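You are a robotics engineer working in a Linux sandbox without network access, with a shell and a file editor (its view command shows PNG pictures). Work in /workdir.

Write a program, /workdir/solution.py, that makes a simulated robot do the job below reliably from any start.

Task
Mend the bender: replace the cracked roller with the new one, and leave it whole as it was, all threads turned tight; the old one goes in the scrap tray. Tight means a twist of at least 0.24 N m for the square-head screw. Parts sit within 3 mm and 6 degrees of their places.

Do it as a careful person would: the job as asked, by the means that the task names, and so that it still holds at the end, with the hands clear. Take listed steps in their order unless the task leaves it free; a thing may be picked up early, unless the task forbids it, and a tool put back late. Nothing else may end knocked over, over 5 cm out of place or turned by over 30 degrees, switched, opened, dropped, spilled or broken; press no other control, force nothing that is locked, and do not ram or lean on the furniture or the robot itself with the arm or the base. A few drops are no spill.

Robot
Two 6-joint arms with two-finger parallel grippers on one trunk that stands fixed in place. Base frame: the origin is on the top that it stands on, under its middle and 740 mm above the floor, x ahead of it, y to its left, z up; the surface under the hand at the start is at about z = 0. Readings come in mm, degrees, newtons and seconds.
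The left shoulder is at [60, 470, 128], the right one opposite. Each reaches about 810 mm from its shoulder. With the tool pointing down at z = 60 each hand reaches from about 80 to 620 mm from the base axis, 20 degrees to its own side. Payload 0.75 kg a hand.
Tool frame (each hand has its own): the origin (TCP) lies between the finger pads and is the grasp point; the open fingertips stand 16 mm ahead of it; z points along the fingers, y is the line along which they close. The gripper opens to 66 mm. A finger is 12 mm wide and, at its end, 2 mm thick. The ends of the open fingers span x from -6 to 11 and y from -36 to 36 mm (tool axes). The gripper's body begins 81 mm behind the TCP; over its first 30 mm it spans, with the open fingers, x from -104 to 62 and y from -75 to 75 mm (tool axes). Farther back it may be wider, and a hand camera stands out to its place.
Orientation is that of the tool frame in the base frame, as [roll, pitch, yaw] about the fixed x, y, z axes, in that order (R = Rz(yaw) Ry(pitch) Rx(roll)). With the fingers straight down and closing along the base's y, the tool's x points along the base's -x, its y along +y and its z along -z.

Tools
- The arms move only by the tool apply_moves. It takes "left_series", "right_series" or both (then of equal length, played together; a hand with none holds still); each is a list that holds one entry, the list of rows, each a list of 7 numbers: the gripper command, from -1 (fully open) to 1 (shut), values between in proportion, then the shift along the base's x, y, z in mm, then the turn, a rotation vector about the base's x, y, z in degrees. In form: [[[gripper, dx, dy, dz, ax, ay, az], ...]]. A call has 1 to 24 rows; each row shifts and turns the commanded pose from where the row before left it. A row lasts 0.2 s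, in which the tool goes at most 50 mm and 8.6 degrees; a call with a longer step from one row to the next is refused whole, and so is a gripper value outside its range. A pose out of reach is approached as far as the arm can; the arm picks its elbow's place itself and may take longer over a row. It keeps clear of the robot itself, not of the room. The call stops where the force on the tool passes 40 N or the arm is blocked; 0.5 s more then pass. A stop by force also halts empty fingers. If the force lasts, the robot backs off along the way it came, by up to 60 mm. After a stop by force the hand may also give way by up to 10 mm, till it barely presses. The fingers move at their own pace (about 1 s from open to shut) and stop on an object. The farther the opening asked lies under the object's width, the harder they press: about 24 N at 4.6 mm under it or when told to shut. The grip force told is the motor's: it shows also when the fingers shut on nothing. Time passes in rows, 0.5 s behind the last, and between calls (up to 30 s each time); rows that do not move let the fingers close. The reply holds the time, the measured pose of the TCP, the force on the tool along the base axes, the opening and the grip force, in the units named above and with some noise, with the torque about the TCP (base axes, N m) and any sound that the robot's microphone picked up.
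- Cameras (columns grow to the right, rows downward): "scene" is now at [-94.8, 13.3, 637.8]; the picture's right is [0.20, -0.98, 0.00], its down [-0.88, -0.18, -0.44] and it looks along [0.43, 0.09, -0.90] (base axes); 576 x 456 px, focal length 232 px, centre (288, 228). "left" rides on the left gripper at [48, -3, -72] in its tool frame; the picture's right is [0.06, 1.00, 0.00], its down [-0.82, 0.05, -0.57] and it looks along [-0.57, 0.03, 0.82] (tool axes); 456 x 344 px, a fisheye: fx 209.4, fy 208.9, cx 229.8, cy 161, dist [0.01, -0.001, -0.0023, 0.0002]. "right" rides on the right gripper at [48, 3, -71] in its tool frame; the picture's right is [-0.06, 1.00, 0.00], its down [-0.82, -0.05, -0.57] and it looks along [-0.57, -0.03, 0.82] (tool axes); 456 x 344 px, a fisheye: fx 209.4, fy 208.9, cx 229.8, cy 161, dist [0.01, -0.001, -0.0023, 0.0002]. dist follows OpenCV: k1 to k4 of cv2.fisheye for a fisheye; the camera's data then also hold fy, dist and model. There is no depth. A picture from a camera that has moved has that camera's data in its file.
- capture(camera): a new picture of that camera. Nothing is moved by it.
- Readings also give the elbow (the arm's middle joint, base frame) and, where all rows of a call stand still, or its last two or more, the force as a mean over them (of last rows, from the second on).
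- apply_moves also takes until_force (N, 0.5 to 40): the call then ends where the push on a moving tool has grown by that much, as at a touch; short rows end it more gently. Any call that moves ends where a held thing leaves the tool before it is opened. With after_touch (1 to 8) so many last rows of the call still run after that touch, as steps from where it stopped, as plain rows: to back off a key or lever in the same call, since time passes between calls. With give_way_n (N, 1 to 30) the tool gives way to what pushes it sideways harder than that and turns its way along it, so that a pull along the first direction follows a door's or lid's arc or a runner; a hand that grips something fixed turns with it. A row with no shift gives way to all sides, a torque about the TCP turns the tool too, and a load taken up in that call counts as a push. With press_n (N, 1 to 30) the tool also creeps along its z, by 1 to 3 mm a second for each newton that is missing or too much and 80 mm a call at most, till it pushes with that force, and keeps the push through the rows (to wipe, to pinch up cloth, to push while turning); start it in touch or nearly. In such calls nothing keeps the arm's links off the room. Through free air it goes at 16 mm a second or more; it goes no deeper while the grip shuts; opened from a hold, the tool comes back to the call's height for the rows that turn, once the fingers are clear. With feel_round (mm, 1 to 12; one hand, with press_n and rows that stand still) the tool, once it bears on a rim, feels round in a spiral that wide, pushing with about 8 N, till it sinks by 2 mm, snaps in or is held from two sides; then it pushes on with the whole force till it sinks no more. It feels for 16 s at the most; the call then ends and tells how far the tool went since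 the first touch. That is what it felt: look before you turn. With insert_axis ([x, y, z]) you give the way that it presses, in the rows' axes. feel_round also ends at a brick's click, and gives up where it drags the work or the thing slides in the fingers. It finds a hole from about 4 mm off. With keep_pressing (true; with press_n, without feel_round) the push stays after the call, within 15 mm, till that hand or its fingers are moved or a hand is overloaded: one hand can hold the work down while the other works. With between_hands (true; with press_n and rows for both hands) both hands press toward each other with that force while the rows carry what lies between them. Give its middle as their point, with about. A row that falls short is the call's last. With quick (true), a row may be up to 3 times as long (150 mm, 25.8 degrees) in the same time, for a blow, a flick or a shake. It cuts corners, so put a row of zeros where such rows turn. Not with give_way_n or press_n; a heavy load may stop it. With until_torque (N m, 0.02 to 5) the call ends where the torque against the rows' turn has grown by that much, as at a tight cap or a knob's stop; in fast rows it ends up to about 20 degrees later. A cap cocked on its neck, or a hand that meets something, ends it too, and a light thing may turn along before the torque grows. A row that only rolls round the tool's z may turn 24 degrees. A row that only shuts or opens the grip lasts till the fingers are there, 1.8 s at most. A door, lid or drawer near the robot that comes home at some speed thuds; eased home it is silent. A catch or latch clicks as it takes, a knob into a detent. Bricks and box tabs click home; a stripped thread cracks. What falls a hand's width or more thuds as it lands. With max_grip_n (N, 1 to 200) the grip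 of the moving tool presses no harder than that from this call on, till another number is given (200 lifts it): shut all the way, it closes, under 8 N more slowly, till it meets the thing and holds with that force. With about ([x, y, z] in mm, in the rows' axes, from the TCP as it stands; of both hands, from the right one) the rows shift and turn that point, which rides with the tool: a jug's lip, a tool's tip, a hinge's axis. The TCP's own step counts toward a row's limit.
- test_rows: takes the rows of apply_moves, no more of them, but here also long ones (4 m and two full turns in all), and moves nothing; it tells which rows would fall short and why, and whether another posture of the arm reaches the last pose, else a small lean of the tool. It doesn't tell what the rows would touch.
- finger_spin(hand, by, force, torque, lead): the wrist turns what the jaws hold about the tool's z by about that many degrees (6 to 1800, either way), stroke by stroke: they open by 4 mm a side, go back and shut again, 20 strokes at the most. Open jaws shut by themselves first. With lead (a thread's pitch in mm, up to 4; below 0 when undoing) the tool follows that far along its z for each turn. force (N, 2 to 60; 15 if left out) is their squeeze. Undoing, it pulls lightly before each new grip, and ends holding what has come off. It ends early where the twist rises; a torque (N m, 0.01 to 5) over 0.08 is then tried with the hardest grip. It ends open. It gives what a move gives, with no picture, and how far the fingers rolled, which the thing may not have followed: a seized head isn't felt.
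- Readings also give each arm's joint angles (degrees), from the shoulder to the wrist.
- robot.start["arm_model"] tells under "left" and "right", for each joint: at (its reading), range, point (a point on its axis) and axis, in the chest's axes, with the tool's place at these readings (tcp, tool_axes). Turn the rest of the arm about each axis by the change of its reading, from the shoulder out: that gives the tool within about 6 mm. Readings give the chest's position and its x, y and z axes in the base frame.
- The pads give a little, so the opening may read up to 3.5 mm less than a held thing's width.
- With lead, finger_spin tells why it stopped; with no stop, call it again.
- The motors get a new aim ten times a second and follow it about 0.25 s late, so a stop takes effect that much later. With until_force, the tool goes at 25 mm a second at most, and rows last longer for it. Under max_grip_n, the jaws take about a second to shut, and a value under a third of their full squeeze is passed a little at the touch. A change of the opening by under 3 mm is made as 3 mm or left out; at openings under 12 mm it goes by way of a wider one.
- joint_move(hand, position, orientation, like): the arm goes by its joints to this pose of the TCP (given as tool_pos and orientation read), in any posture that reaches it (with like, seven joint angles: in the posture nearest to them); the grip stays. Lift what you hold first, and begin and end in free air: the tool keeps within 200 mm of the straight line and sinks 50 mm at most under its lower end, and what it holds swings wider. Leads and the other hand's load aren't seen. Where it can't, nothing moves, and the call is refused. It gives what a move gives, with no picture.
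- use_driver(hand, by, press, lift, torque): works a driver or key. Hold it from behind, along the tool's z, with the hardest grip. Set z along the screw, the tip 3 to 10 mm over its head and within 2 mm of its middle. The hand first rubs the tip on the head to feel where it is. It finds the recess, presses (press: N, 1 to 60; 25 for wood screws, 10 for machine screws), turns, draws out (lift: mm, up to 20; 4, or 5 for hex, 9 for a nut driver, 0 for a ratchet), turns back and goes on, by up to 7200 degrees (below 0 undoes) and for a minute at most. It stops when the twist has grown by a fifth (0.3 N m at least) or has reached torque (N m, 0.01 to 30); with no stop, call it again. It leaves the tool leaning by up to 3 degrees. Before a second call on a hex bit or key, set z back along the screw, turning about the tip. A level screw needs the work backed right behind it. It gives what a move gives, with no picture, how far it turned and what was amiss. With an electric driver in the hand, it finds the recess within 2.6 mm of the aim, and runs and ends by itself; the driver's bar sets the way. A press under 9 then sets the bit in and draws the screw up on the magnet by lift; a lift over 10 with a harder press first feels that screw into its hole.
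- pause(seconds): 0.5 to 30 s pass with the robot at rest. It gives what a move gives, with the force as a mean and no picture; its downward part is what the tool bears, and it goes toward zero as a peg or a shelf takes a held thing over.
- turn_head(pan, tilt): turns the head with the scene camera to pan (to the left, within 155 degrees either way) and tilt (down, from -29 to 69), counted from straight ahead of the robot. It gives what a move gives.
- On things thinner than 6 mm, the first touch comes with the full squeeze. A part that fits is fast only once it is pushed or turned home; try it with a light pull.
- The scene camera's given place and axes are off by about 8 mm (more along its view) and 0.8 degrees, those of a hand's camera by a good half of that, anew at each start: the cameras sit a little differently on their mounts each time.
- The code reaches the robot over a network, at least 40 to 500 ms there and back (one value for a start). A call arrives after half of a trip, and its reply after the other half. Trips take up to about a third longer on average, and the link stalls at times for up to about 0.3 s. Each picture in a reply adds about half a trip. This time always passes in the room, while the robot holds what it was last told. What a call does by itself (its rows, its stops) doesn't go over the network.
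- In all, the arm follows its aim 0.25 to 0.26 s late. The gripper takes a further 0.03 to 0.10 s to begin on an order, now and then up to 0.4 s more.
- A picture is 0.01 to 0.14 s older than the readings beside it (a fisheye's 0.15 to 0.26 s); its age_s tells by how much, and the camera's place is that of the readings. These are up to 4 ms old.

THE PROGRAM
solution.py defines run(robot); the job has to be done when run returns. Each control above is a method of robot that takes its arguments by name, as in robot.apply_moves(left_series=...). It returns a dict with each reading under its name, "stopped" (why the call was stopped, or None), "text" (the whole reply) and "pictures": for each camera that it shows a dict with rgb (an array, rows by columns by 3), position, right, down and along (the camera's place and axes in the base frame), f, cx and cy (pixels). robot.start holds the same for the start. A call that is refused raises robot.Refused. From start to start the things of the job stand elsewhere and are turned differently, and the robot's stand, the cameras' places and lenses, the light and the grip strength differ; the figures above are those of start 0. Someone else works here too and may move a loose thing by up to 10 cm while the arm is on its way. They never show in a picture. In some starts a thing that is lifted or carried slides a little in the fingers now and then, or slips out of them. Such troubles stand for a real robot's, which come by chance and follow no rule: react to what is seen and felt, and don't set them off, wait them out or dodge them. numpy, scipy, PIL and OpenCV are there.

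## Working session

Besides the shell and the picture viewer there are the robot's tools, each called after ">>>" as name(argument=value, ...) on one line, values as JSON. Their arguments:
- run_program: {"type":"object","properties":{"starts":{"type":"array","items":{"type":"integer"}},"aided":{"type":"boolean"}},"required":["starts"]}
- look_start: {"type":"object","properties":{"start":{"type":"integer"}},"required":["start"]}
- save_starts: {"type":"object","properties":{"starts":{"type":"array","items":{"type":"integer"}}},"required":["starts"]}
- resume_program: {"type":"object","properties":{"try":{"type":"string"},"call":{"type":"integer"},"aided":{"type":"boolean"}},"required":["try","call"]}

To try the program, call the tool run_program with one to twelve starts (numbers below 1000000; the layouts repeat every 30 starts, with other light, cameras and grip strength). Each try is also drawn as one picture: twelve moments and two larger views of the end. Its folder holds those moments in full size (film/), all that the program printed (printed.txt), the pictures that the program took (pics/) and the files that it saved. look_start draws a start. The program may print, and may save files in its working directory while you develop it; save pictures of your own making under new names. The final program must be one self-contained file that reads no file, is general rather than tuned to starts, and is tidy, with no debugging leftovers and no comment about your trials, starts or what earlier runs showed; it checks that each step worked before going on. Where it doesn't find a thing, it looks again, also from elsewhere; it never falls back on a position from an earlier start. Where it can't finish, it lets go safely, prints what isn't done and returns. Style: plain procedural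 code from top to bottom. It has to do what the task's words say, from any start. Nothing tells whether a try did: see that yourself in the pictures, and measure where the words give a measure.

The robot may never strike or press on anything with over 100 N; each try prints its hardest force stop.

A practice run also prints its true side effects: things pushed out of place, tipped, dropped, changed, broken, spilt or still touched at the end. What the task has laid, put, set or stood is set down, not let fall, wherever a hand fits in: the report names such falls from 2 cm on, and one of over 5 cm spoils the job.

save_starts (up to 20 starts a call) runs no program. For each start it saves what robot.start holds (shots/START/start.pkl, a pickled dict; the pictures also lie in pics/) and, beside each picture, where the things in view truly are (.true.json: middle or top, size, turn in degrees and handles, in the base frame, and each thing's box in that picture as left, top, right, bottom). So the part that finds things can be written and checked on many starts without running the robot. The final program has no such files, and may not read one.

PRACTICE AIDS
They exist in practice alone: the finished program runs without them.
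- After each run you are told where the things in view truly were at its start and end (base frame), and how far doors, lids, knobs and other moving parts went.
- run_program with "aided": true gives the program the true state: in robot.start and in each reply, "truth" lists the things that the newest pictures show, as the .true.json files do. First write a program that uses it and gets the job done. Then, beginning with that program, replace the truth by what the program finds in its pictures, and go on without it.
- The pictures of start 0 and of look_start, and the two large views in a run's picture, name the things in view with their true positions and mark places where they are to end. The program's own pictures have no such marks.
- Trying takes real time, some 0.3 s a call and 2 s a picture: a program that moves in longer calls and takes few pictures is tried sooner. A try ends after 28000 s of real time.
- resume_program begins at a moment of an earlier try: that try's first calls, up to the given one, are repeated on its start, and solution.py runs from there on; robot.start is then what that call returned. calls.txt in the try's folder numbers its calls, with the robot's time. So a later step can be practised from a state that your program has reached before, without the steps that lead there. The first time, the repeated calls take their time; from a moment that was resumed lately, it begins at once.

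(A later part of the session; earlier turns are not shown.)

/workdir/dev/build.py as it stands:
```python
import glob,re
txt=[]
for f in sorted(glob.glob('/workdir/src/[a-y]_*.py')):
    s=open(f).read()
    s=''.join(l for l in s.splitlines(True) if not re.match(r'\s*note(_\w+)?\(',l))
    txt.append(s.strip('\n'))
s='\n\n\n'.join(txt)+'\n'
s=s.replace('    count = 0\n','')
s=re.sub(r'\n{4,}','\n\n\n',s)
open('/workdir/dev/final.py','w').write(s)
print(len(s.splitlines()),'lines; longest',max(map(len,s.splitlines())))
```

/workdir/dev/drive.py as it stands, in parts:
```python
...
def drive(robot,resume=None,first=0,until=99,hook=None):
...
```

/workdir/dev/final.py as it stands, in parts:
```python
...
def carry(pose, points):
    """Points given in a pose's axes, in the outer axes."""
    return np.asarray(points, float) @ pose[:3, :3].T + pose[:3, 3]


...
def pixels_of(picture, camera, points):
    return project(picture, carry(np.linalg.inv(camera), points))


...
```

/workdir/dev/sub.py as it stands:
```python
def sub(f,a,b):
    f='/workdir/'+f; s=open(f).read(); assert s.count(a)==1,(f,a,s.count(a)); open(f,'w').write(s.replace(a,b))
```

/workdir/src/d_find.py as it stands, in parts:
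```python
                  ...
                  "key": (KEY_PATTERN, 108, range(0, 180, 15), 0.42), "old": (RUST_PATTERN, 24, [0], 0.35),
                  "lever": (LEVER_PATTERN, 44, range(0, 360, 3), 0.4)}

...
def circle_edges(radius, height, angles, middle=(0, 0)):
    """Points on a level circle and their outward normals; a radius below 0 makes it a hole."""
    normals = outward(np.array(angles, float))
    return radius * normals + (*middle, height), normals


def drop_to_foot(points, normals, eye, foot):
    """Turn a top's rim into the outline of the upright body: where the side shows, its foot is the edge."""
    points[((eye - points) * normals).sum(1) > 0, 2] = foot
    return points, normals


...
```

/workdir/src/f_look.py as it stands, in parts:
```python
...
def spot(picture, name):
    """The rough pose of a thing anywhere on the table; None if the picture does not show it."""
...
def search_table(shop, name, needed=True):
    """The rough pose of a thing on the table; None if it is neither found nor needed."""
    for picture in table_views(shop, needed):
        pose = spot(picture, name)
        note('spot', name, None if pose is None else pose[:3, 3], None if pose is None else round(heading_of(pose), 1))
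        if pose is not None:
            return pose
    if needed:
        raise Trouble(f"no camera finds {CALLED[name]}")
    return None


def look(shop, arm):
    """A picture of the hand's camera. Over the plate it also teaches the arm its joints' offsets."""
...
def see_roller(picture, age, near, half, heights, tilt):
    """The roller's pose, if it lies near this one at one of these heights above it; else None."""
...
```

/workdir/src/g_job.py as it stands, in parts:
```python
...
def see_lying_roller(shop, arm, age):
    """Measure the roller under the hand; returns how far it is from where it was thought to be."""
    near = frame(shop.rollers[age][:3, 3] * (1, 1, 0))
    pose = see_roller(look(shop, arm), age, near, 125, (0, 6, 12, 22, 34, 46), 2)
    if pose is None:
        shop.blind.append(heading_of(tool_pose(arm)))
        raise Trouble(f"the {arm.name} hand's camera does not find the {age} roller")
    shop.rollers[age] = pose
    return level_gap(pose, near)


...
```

```bash
cd /workdir && python3 - <<'E'
exec(open('dev/sub.py').read())
sub('src/d_find.py','44, range(0, 360, 3), 0.4)','44, range(0, 360, 3), 0.7)')
sub('src/d_find.py','''def drop_to_foot(''','''def without_disc(picture, lever):
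    """The picture with the disc blanked out, for in a glare it looks like the new roller."""
    rim = pixels_of(picture, picture["camera"], carry(lever, circle_edges(19, 54, range(0, 360, 30))[0]))
    hidden = cv2.fillPoly(np.zeros(picture["rgb"].shape[:2], np.uint8), [rim.round().astype(np.int32)], 1)
    return dict(picture, rgb=np.where(hidden[..., None], np.nan, picture["rgb"]))


def drop_to_foot(''')
sub('src/f_look.py','pose = spot(picture, name)\n','pose = spot(without_disc(picture, shop.lever) if name == "new" else picture, name)\n')
sub('src/g_job.py','see_roller(look(shop, arm), age, near, 125,','see_roller(without_disc(look(shop, arm), shop.lever), age, near, 125,')
E
cat > solution.py <<'E'
exec(open('/workdir/dev/drive.py').read())
def run(robot):
    drive(robot)
E
python3 dev/build.py
```

```text
1494 lines; longest 133
```

>>> run_program(starts=[215,245,221,222,223,224,225,226,227,228,229,230], aided=true)

```text
start 215: the program ran to its end; ended at 663 s after 464 calls; force stops 0; side effects: none; picture: runs/047_start215/film.png
truly, at the start (base frame, mm): new roller middle [317.0, 40.0, 11.0], turned 141.0 degrees; bending lever middle [205.0, -50.0, 32.0], turned -90.0 degrees; cover disc middle [205.0, 45.0, 51.0], turned -90.0 degrees; square-head screw middle [205.0, 45.0, 55.0], turned -90.0 degrees; cracked roller middle [205.0, 45.0, 23.0], turned -90.0 degrees; bender scrap top [321.0, 252.0, 4.0], turned -96.0 degrees; box key middle [321.0, -145.0, 63.0], turned -101.0 degrees; key stand middle [321.0, -145.0, 14.0], turned -101.0 degrees; scrap tray middle [321.0, 252.0, 18.0], turned -96.0 degrees; leaflet middle [554.0, 18.0, 133.0], turned -95.0 degrees
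truly, at the end (base frame, mm): new roller middle [205.0, 45.0, 23.0], turned 170.0 degrees; bending lever middle [204.0, -50.0, 32.0], turned -90.0 degrees; cover disc middle [205.0, 45.0, 51.0], turned -91.0 degrees; square-head screw middle [205.0, 45.0, 55.0], turned -31.0 degrees; cracked roller middle [333.0, 246.0, 15.0], turned 13.0 degrees; bender scrap top [321.0, 252.0, 4.0], turned -96.0 degrees; scrap tray middle [321.0, 252.0, 18.0], turned -96.0 degrees; box key middle [321.0, -145.0, 63.0], turned -101.0 degrees; key stand middle [321.0, -145.0, 14.0], turned -101.0 degrees
Setback: the left jaws stand at 0.0 mm instead of 49.8 mm.
Setback: the left hand's camera does not find the old roller.
The screw was twisted with 0.45 N m.

start 245: the program ran to its end; ended at 535 s after 353 calls; force stops 0; side effects: none; picture: runs/047_start245/film.png
truly, at the start (base frame, mm): new roller middle [317.0, 40.0, 11.0], turned 141.0 degrees; bending lever middle [205.0, -50.0, 32.0], turned -90.0 degrees; cover disc middle [205.0, 45.0, 51.0], turned -90.0 degrees; square-head screw middle [205.0, 45.0, 55.0], turned -90.0 degrees; cracked roller middle [205.0, 45.0, 23.0], turned -90.0 degrees; bender scrap top [321.0, 252.0, 4.0], turned -96.0 degrees; box key middle [321.0, -145.0, 63.0], turned -101.0 degrees; key stand middle [321.0, -145.0, 14.0], turned -101.0 degrees; leaflet middle [554.0, 18.0, 133.0], turned -95.0 degrees; scrap tray middle [321.0, 252.0, 18.0], turned -96.0 degrees
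truly, at the end (base frame, mm): new roller middle [205.0, 45.0, 23.0], turned -84.0 degrees; bending lever middle [204.0, -50.0, 32.0], turned -90.0 degrees; cover disc middle [205.0, 45.0, 51.0], turned -90.0 degrees; square-head screw middle [205.0, 45.0, 55.0], turned -8.0 degrees; cracked roller middle [331.0, 252.0, 15.0], turned 145.0 degrees; bender scrap top [321.0, 252.0, 4.0], turned -96.0 degrees; scrap tray middle [321.0, 252.0, 18.0], turned -96.0 degrees; box key middle [321.0, -145.0, 63.0], turned -101.0 degrees; key stand middle [321.0, -145.0, 14.0], turned -101.0 degrees
The screw was twisted with 0.45 N m.

start 221: the program ran to its end; ended at 458 s after 290 calls; force stops 0; side effects: none; picture: runs/047_start221/film.png
truly, at the start (base frame, mm): new roller middle [96.0, -48.0, 11.0], turned -133.0 degrees; bending lever middle [305.0, 50.0, 32.0], turned -90.0 degrees; cover disc middle [305.0, 145.0, 51.0], turned -90.0 degrees; square-head screw middle [305.0, 145.0, 55.0], turned -90.0 degrees; cracked roller middle [305.0, 145.0, 23.0], turned -90.0 degrees; bender scrap top [384.0, 388.0, 4.0], turned -111.0 degrees; box key middle [377.0, -157.0, 63.0], turned -80.0 degrees; scrap tray middle [384.0, 388.0, 18.0], turned -111.0 degrees; reinforcing bar middle [345.0, -774.0, 17.0], turned -90.0 degrees; key stand middle [377.0, -157.0, 14.0], turned -80.0 degrees; bar rack middle [345.0, -795.0, 10.0], turned -90.0 degrees; reinforcing bar middle [345.0, -816.0, 17.0], turned -90.0 degrees
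truly, at the end (base frame, mm): new roller middle [305.0, 144.0, 23.0], turned -87.0 degrees; bending lever middle [306.0, 50.0, 32.0], turned -90.0 degrees; cover disc middle [305.0, 144.0, 51.0], turned -88.0 degrees; square-head screw middle [305.0, 145.0, 55.0], turned -29.0 degrees; cracked roller middle [395.0, 379.0, 15.0], turned 144.0 degrees; bender scrap top [384.0, 388.0, 4.0], turned -111.0 degrees; scrap tray middle [384.0, 388.0, 18.0], turned -111.0 degrees; box key middle [377.0, -157.0, 63.0], turned -80.0 degrees; key stand middle [377.0, -157.0, 14.0], turned -80.0 degrees
The screw was twisted with 0.47 N m.

start 222: the program ran to its end; ended at 475 s after 320 calls; force stops 0; side effects: none; picture: runs/047_start222/film.png
truly, at the start (base frame, mm): new roller middle [39.0, -188.0, 11.0], turned 19.0 degrees; bending lever middle [255.0, -100.0, 32.0], turned -90.0 degrees; cover disc middle [255.0, -5.0, 51.0], turned -90.0 degrees; square-head screw middle [255.0, -5.0, 55.0], turned -90.0 degrees; cracked roller middle [255.0, -5.0, 23.0], turned -90.0 degrees; bender scrap top [224.0, 222.0, 4.0], turned -109.0 degrees; box key middle [371.0, -332.0, 63.0], turned -57.0 degrees; scrap tray middle [224.0, 222.0, 18.0], turned -109.0 degrees; key stand middle [371.0, -332.0, 14.0], turned -57.0 degrees; leaflet middle [599.0, 23.0, 133.0], turned -94.0 degrees
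truly, at the end (base frame, mm): new roller middle [255.0, -5.0, 23.0], turned -87.0 degrees; bending lever middle [256.0, -100.0, 32.0], turned -90.0 degrees; cover disc middle [255.0, -4.0, 51.0], turned -85.0 degrees; square-head screw middle [255.0, -5.0, 55.0], turned -29.0 degrees; cracked roller middle [233.0, 217.0, 15.0], turned -65.0 degrees; bender scrap top [224.0, 222.0, 4.0], turned -109.0 degrees; box key middle [371.0, -332.0, 63.0], turned -57.0 degrees; key stand middle [371.0, -332.0, 14.0], turned -57.0 degrees; scrap tray middle [224.0, 222.0, 18.0], turned -109.0 degrees
The screw was twisted with 0.48 N m.

start 223: the program ran to its end; ended at 481 s after 311 calls; force stops 0; side effects: none; picture: runs/047_start223/film.png
truly, at the start (base frame, mm): new roller middle [122.0, 28.0, 11.0], turned 46.0 degrees; bending lever middle [255.0, -50.0, 32.0], turned -90.0 degrees; cover disc middle [255.0, 45.0, 51.0], turned -90.0 degrees; square-head screw middle [255.0, 45.0, 55.0], turned -90.0 degrees; cracked roller middle [255.0, 45.0, 23.0], turned -90.0 degrees; bender scrap top [234.0, 234.0, 4.0], turned -88.0 degrees; box key middle [324.0, -241.0, 63.0], turned -76.0 degrees; scrap tray middle [234.0, 234.0, 18.0], turned -88.0 degrees; key stand middle [324.0, -241.0, 14.0], turned -76.0 degrees; leaflet middle [566.0, 56.0, 133.0], turned -98.0 degrees
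truly, at the end (base frame, mm): new roller middle [255.0, 45.0, 23.0], turned 91.0 degrees; bending lever middle [254.0, -50.0, 32.0], turned -90.0 degrees; cover disc middle [255.0, 46.0, 51.0], turned -91.0 degrees; square-head screw middle [255.0, 45.0, 55.0], turned -32.0 degrees; cracked roller middle [243.0, 240.0, 15.0], turned -105.0 degrees; bender scrap top [234.0, 234.0, 4.0], turned -88.0 degrees; box key middle [324.0, -241.0, 63.0], turned -76.0 degrees; scrap tray middle [234.0, 234.0, 18.0], turned -88.0 degrees; key stand middle [324.0, -241.0, 14.0], turned -76.0 degrees
The screw was twisted with 0.52 N m.

start 224: the program ran to its end; ended at 583 s after 308 calls; force stops 0; side effects: none; picture: runs/047_start224/film.png
truly, at the start (base frame, mm): new roller middle [207.0, -261.0, 11.0], turned 39.0 degrees; bending lever middle [205.0, -50.0, 32.0], turned -90.0 degrees; cover disc middle [205.0, 45.0, 51.0], turned -90.0 degrees; square-head screw middle [205.0, 45.0, 55.0], turned -90.0 degrees; cracked roller middle [205.0, 45.0, 23.0], turned -90.0 degrees; bender scrap top [229.0, 317.0, 4.0], turned -80.0 degrees; box key middle [361.0, -253.0, 63.0], turned -69.0 degrees; leaflet middle [532.0, 31.0, 133.0], turned -93.0 degrees; scrap tray middle [229.0, 317.0, 18.0], turned -80.0 degrees; key stand middle [361.0, -253.0, 14.0], turned -69.0 degrees
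truly, at the end (base frame, mm): new roller middle [205.0, 45.0, 23.0], turned 114.0 degrees; bending lever middle [205.0, -50.0, 32.0], turned -90.0 degrees; cover disc middle [204.0, 46.0, 51.0], turned -89.0 degrees; square-head screw middle [205.0, 45.0, 55.0], turned -28.0 degrees; cracked roller middle [235.0, 322.0, 15.0], turned -95.0 degrees; bender scrap top [229.0, 317.0, 4.0], turned -80.0 degrees; scrap tray middle [229.0, 317.0, 18.0], turned -80.0 degrees; box key middle [361.0, -253.0, 63.0], turned -69.0 degrees; key stand middle [361.0, -253.0, 14.0], turned -69.0 degrees
The screw was twisted with 0.45 N m.

start 225: the program ran to its end; ended at 533 s after 333 calls; force stops 0; side effects: none; picture: runs/047_start225/film.png
truly, at the start (base frame, mm): new roller middle [300.0, -274.0, 11.0], turned 122.0 degrees; bending lever middle [305.0, -50.0, 32.0], turned -90.0 degrees; cover disc middle [305.0, 45.0, 51.0], turned -90.0 degrees; square-head screw middle [305.0, 45.0, 55.0], turned -90.0 degrees; cracked roller middle [305.0, 45.0, 23.0], turned -90.0 degrees; bender scrap top [411.0, 309.0, 4.0], turned -71.0 degrees; box key middle [409.0, -300.0, 63.0], turned -78.0 degrees; scrap tray middle [411.0, 309.0, 18.0], turned -71.0 degrees; key stand middle [409.0, -300.0, 14.0], turned -78.0 degrees; leaflet middle [612.0, -133.0, 133.0], turned -85.0 degrees
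truly, at the end (base frame, mm): new roller middle [305.0, 45.0, 23.0], turned 46.0 degrees; bending lever middle [305.0, -50.0, 32.0], turned -90.0 degrees; cover disc middle [306.0, 45.0, 51.0], turned -94.0 degrees; square-head screw middle [305.0, 45.0, 55.0], turned -25.0 degrees; cracked roller middle [428.0, 317.0, 15.0], turned 140.0 degrees; bender scrap top [411.0, 309.0, 4.0], turned -71.0 degrees; box key middle [409.0, -300.0, 63.0], turned -78.0 degrees; key stand middle [409.0, -300.0, 14.0], turned -78.0 degrees; scrap tray middle [411.0, 309.0, 18.0], turned -71.0 degrees
The screw was twisted with 0.45 N m.

start 226: the program ran to its end; ended at 491 s after 328 calls; force stops 0; side effects: none; picture: runs/047_start226/film.png
truly, at the start (base frame, mm): new roller middle [179.0, -231.0, 11.0], turned -111.0 degrees; bending lever middle [255.0, 0.0, 32.0], turned -90.0 degrees; cover disc middle [255.0, 95.0, 51.0], turned -90.0 degrees; square-head screw middle [255.0, 95.0, 55.0], turned -90.0 degrees; cracked roller middle [255.0, 95.0, 23.0], turned -90.0 degrees; bender scrap top [192.0, 299.0, 4.0], turned -85.0 degrees; box key middle [298.0, -261.0, 63.0], turned -95.0 degrees; leaflet middle [540.0, -20.0, 133.0], turned -94.0 degrees; key stand middle [298.0, -261.0, 14.0], turned -95.0 degrees; scrap tray middle [192.0, 299.0, 18.0], turned -85.0 degrees
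truly, at the end (base frame, mm): new roller middle [255.0, 95.0, 23.0], turned -130.0 degrees; bending lever middle [255.0, 0.0, 32.0], turned -90.0 degrees; cover disc middle [255.0, 94.0, 51.0], turned -89.0 degrees; square-head screw middle [255.0, 95.0, 55.0], turned -28.0 degrees; cracked roller middle [202.0, 299.0, 15.0], turned -100.0 degrees; bender scrap top [192.0, 299.0, 4.0], turned -85.0 degrees; box key middle [298.0, -261.0, 63.0], turned -95.0 degrees; scrap tray middle [192.0, 299.0, 18.0], turned -85.0 degrees; key stand middle [298.0, -261.0, 14.0], turned -95.0 degrees
The screw was twisted with 0.43 N m.

start 227: the program ran to its end; ended at 490 s after 299 calls; force stops 0; side effects: none; picture: runs/047_start227/film.png
truly, at the start (base frame, mm): new roller middle [113.0, -201.0, 11.0], turned 116.0 degrees; bending lever middle [255.0, -100.0, 32.0], turned -90.0 degrees; cover disc middle [255.0, -5.0, 51.0], turned -90.0 degrees; square-head screw middle [255.0, -5.0, 55.0], turned -90.0 degrees; cracked roller middle [255.0, -5.0, 23.0], turned -90.0 degrees; bender scrap top [187.0, 172.0, 4.0], turned -88.0 degrees; box key middle [304.0, -377.0, 63.0], turned -52.0 degrees; scrap tray middle [187.0, 172.0, 18.0], turned -88.0 degrees; leaflet middle [564.0, 26.0, 133.0], turned -95.0 degrees; key stand middle [304.0, -377.0, 14.0], turned -52.0 degrees
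truly, at the end (base frame, mm): new roller middle [255.0, -4.0, 23.0], turned 177.0 degrees; bending lever middle [255.0, -100.0, 32.0], turned -90.0 degrees; cover disc middle [254.0, -5.0, 51.0], turned -83.0 degrees; square-head screw middle [255.0, -5.0, 55.0], turned -30.0 degrees; cracked roller middle [191.0, 173.0, 15.0], turned -75.0 degrees; bender scrap top [187.0, 172.0, 4.0], turned -88.0 degrees; box key middle [304.0, -377.0, 63.0], turned -52.0 degrees; key stand middle [304.0, -377.0, 14.0], turned -52.0 degrees; scrap tray middle [187.0, 172.0, 18.0], turned -88.0 degrees
The screw was twisted with 0.45 N m.

start 228: the program ran to its end; ended at 670 s after 380 calls; force stops 0; side effects: none; picture: runs/047_start228/film.png
truly, at the start (base frame, mm): new roller middle [191.0, -231.0, 11.0], turned -157.0 degrees; bending lever middle [255.0, 0.0, 32.0], turned -90.0 degrees; cover disc middle [255.0, 95.0, 51.0], turned -90.0 degrees; square-head screw middle [255.0, 95.0, 55.0], turned -90.0 degrees; cracked roller middle [255.0, 95.0, 23.0], turned -90.0 degrees; bender scrap top [248.0, 329.0, 4.0], turned -54.0 degrees; box key middle [344.0, -227.0, 63.0], turned -57.0 degrees; scrap tray middle [248.0, 329.0, 18.0], turned -54.0 degrees; key stand middle [344.0, -227.0, 14.0], turned -57.0 degrees; leaflet middle [577.0, 113.0, 133.0], turned -86.0 degrees
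truly, at the end (base frame, mm): new roller middle [255.0, 95.0, 23.0], turned -144.0 degrees; bending lever middle [254.0, 0.0, 32.0], turned -90.0 degrees; cover disc middle [255.0, 94.0, 51.0], turned -90.0 degrees; square-head screw middle [255.0, 95.0, 55.0], turned -30.0 degrees; cracked roller middle [253.0, 322.0, 15.0], turned -25.0 degrees; bender scrap top [248.0, 329.0, 4.0], turned -54.0 degrees; scrap tray middle [248.0, 329.0, 18.0], turned -54.0 degrees; box key middle [344.0, -227.0, 63.0], turned -57.0 degrees; key stand middle [344.0, -227.0, 14.0], turned -57.0 degrees
Setback: the right jaws stand at 0.0 mm instead of 49.8 mm.
The screw was twisted with 0.48 N m.

start 229: the program ran to its end; ended at 538 s after 316 calls; force stops 0; side effects: none; picture: runs/047_start229/film.png
truly, at the start (base frame, mm): new roller middle [295.0, -231.0, 11.0], turned -179.0 degrees; bending lever middle [305.0, -50.0, 32.0], turned -90.0 degrees; cover disc middle [305.0, 45.0, 51.0], turned -90.0 degrees; square-head screw middle [305.0, 45.0, 55.0], turned -90.0 degrees; cracked roller middle [305.0, 45.0, 23.0], turned -90.0 degrees; bender scrap top [421.0, 279.0, 4.0], turned -91.0 degrees; box key middle [404.0, -265.0, 63.0], turned -112.0 degrees; key stand middle [404.0, -265.0, 14.0], turned -112.0 degrees; scrap tray middle [421.0, 279.0, 18.0], turned -91.0 degrees; leaflet middle [633.0, 26.0, 133.0], turned -93.0 degrees
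truly, at the end (base frame, mm): new roller middle [305.0, 45.0, 23.0], turned 75.0 degrees; bending lever middle [306.0, -50.0, 32.0], turned -90.0 degrees; cover disc middle [306.0, 46.0, 51.0], turned -90.0 degrees; square-head screw middle [305.0, 45.0, 55.0], turned -16.0 degrees; cracked roller middle [439.0, 286.0, 15.0], turned 150.0 degrees; bender scrap top [421.0, 279.0, 4.0], turned -91.0 degrees; box key middle [404.0, -265.0, 63.0], turned -112.0 degrees; key stand middle [404.0, -265.0, 14.0], turned -112.0 degrees; scrap tray middle [421.0, 279.0, 18.0], turned -91.0 degrees
The screw was twisted with 0.41 N m.

start 230: the program ran to its end; ended at 566 s after 312 calls; force stops 0; side effects: none; picture: runs/047_start230/film.png
truly, at the start (base frame, mm): new roller middle [357.0, -159.0, 11.0], turned -21.0 degrees; bending lever middle [205.0, -50.0, 32.0], turned -90.0 degrees; cover disc middle [205.0, 45.0, 51.0], turned -90.0 degrees; square-head screw middle [205.0, 45.0, 55.0], turned -90.0 degrees; cracked roller middle [205.0, 45.0, 23.0], turned -90.0 degrees; bender scrap top [286.0, 218.0, 4.0], turned -112.0 degrees; scrap tray middle [286.0, 218.0, 18.0], turned -112.0 degrees; box key middle [254.0, -272.0, 63.0], turned -93.0 degrees; leaflet middle [542.0, -145.0, 133.0], turned -87.0 degrees; key stand middle [254.0, -272.0, 14.0], turned -93.0 degrees
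truly, at the end (base frame, mm): new roller middle [205.0, 45.0, 23.0], turned -32.0 degrees; bending lever middle [204.0, -50.0, 32.0], turned -90.0 degrees; cover disc middle [205.0, 46.0, 51.0], turned -90.0 degrees; square-head screw middle [205.0, 45.0, 55.0], turned -28.0 degrees; cracked roller middle [298.0, 218.0, 15.0], turned 142.0 degrees; bender scrap top [286.0, 218.0, 4.0], turned -112.0 degrees; box key middle [254.0, -272.0, 63.0], turned -93.0 degrees; key stand middle [254.0, -272.0, 14.0], turned -93.0 degrees; scrap tray middle [286.0, 218.0, 18.0], turned -112.0 degrees; leaflet middle [542.0, -145.0, 133.0], turned -87.0 degrees
The screw was twisted with 0.44 N m.
```

```bash
cd /workdir; sed -n '/SNAP 3/,/SNAP 5/p' runs/047_start215/log.txt | grep -v "spot tray\|spot key" | cut -c1-135 | head -75; grep TROUBLE runs/047_start228/log.txt
```

```text
#102 168s SNAP 3
#107 172s spot new None None
#110 176s spot new None None
#113 179s spot new None None
#116 182s spot new None None
#120 188s  see old [-0.2 -0.  11.3] 0.84 0.87 err [-0.1  0.  -0.7] tilt 0.5/0
#123 191s  see old [-0.2 -0.  12.3] 0.75 0.79 err [-0.2  0.1  0.3] tilt 0.6/0
#129 198s  see old [-0.3  0.6 13. ] 0.42 0.86 err [-0.4  0.6  1. ] tilt 0.4/0
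#131 202s STOP apply_moves stopped in row 2 (left hand): the held thing left the tool; the commanded pose is now the measured one
#131 202s TROUBLE the left jaws stand at 0.0 mm instead of 49.8 mm ['scrap_old_roller:510', 'carry_roller:461', 'check_grip:16']
#140 212s spot old [208.  42.   0.] 0.0
#143 212s spot old [208.  42.   0.] 0.0
#144 212s spot new None None
#147 215s spot new None None
#150 218s spot new None None
#153 221s spot new None None
#157 228s  see old [-0.4 -1.1 15.3] 0.86 0.74 err [-0.3 -1.4  3.3] tilt 1.5/0
#160 231s  see old [-0.2 -1.2 14.1] 0.75 0.79 err [-0.2 -1.1  2.1] tilt 0.4/0
#166 239s  see old [ 0.1 -1.1 14.7] 0.44 0.73 err [ 0.  -0.9  1.7] tilt 0.7/0
#172 250s  see old [141.9 -25.7  72.5] 0.53 0.68 err [-1.2 -1.7  1.5] tilt 0.6/1
#174 256s down [353.5  25.3  22. ] [right [350.3  25.2  44.7] z[1.2 2.1] h-15 F[-0. -2. 18.] M0.05 w47.9]
#182 267s spot old [358.  24.   0.] 0.0
#185 267s spot old [358.  24.   0.] 0.0
#186 267s spot new None None
#189 271s spot new None None
#192 274s spot new None None
#195 277s spot new None None
#200 286s  see old [151.8 -18.8  11.4] 0.67 0.42 err [ 2.2  1.3 -0.6] tilt 2.1/36
#200 286s TROUBLE the left hand's camera does not find the old roller ['scrap_old_roller:502', 'go_over_roller:419', 'see_lying_roller:
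#205 294s spot old [355.  24.   0.] 0.0
#208 294s spot old [355.  24.   0.] 0.0
#209 294s spot new None None
#212 298s spot new None None
#215 301s spot new None None
#218 304s spot new None None
#223 314s  see old [154.3 -20.7   4.2] 0.72 0.73 err [ 3.6 -0.1 -7.9] tilt 5.1/36
#227 318s  see old [150.3 -19.9  11.4] 0.71 0.67 err [ 1.4  0.5 -0.7] tilt 6.3/36
#233 325s  see old [151.1 -20.2  14.8] 0.48 0.31 err [2.3 0.2 2.7] tilt 6.6/36
#239 334s  see old [120.1 205.1  29.4] 0.50 0.55 err [-2.5  0.3 -5.7] tilt 2.8/31
#241 335s see tray [319.5 254.3   0. ] 0.5245838216145833
#243 338s down [331.8 248.    7.3] [left [328.5 248.5  33.9] z[8.1 4.2] h-5 F[-4.  1. 16.] M0.06 w47.9]
#252 350s spot old [334. 240.   0.] 0.0
#252 350s SNAP 4
#255 350s spot old [334. 240.   0.] 0.0
#256 350s spot new None None
#259 354s spot new None None
#262 357s spot new None None
#265 360s spot new None None
#270 370s spot new [320.  44.   0.] 0.0
#276 380s  see new [112.   -1.9  -1.1] 0.81 0.86 err [ 1.   2.2 -1.1] tilt 0.4/0
#279 383s  see new [153.   51.   -1.5] 0.65 0.74 err [ 2.4  2.8 -1.5] tilt 3.1/0
#285 391s  see new [150.5  49.6  -0.1] 0.92 0.76 err [ 0.5  1.7 -0.1] tilt 0.5/0
#288 394s  see new [149.1  48.8  -0.4] 0.79 0.73 err [-0.8  1.1 -0.4] tilt 1.6/0
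#294 402s  see new [149.2  49.6   0.4] 0.65 0.85 err [-1.7  1.8  0.4] tilt 1.1/0
#299 408s  see new [-1.2  2.9 68.1] 0.63 0.93 err [-0.4  0.8  1.1] tilt 1.0/2
#302 412s  see new [-0.5  1.  54.4] 0.59 0.93 err [-0.5  0.   1.4] tilt 0.3/1
#302 412s hover [-0.5  1.  -0.6] [-0.2 -0.1  0.1]
#305 415s  see new [ 0.9  1.5 53.2] 0.58 0.89 err [0.  0.5 1.2] tilt 1.0/2
#305 415s hover [ 0.9  1.5 -1.8] [0.3 0.9 0. ]
#308 418s  see new [-0.7  0.8 54.9] 0.64 0.92 err [-0.8 -0.2  0.9] tilt 0.7/1
#308 418s hover [-0.7  0.8 -0.1] [ 0.1 -0.7  0. ]
#311 421s  see new [ 0.  -0.3 53.9] 0.58 0.94 err [-1.   0.6  0.9] tilt 0.3/1
#311 421s hover [ 0.  -0.3 -1.1] [ 0.1 -0.3 -0.1]
#312 423s slide [-0.7  0.2 26.9] [left [209.1  45.1  60.1] z[-1.3  0.6] h150 F[ 1. -1. -0.] M-0.01 w49.0]
#314 424s  see new [-0.7  0.2 38.3] 0.61 0.90 err [-0.5 -0.1  1.3] tilt 1.7/3
#314 424s mouth [-0.7  0.2 26.3] [left [209.3  44.9  59.4] z[-1.4  0.5] h150 F[ 1. -1. -1.] M0.01 w49.0]
#315 426s seat [-1.   0.   1.6] [left [208.7  45.   34.8] z[-0.6 -0.4] h150 F[-1.  3. 14.] M0.04 w48.6]
#319 430s  see new [-0.4 -0.7 12.7] 0.78 0.90 err [-0.3 -0.3  0.6] tilt 1.7/0
#319 430s SNAP 5
#161 287s TROUBLE the right jaws stand at 0.0 mm instead of 49.8 mm ['fit_new_roller:554', 'hand_over:488', 'carry_roller:461', 'check_grip:16']
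```

```bash
cd /workdir; wc -l src/*.py; cat solution.py
```

```text
   74 src/a_geom.py
  227 src/b_arm.py
  231 src/c_see.py
  158 src/d_find.py
   89 src/e_room.py
  137 src/f_look.py
  601 src/g_job.py
 1517 total
exec(open('/workdir/dev/drive.py').read())
def run(robot):
    drive(robot)
```

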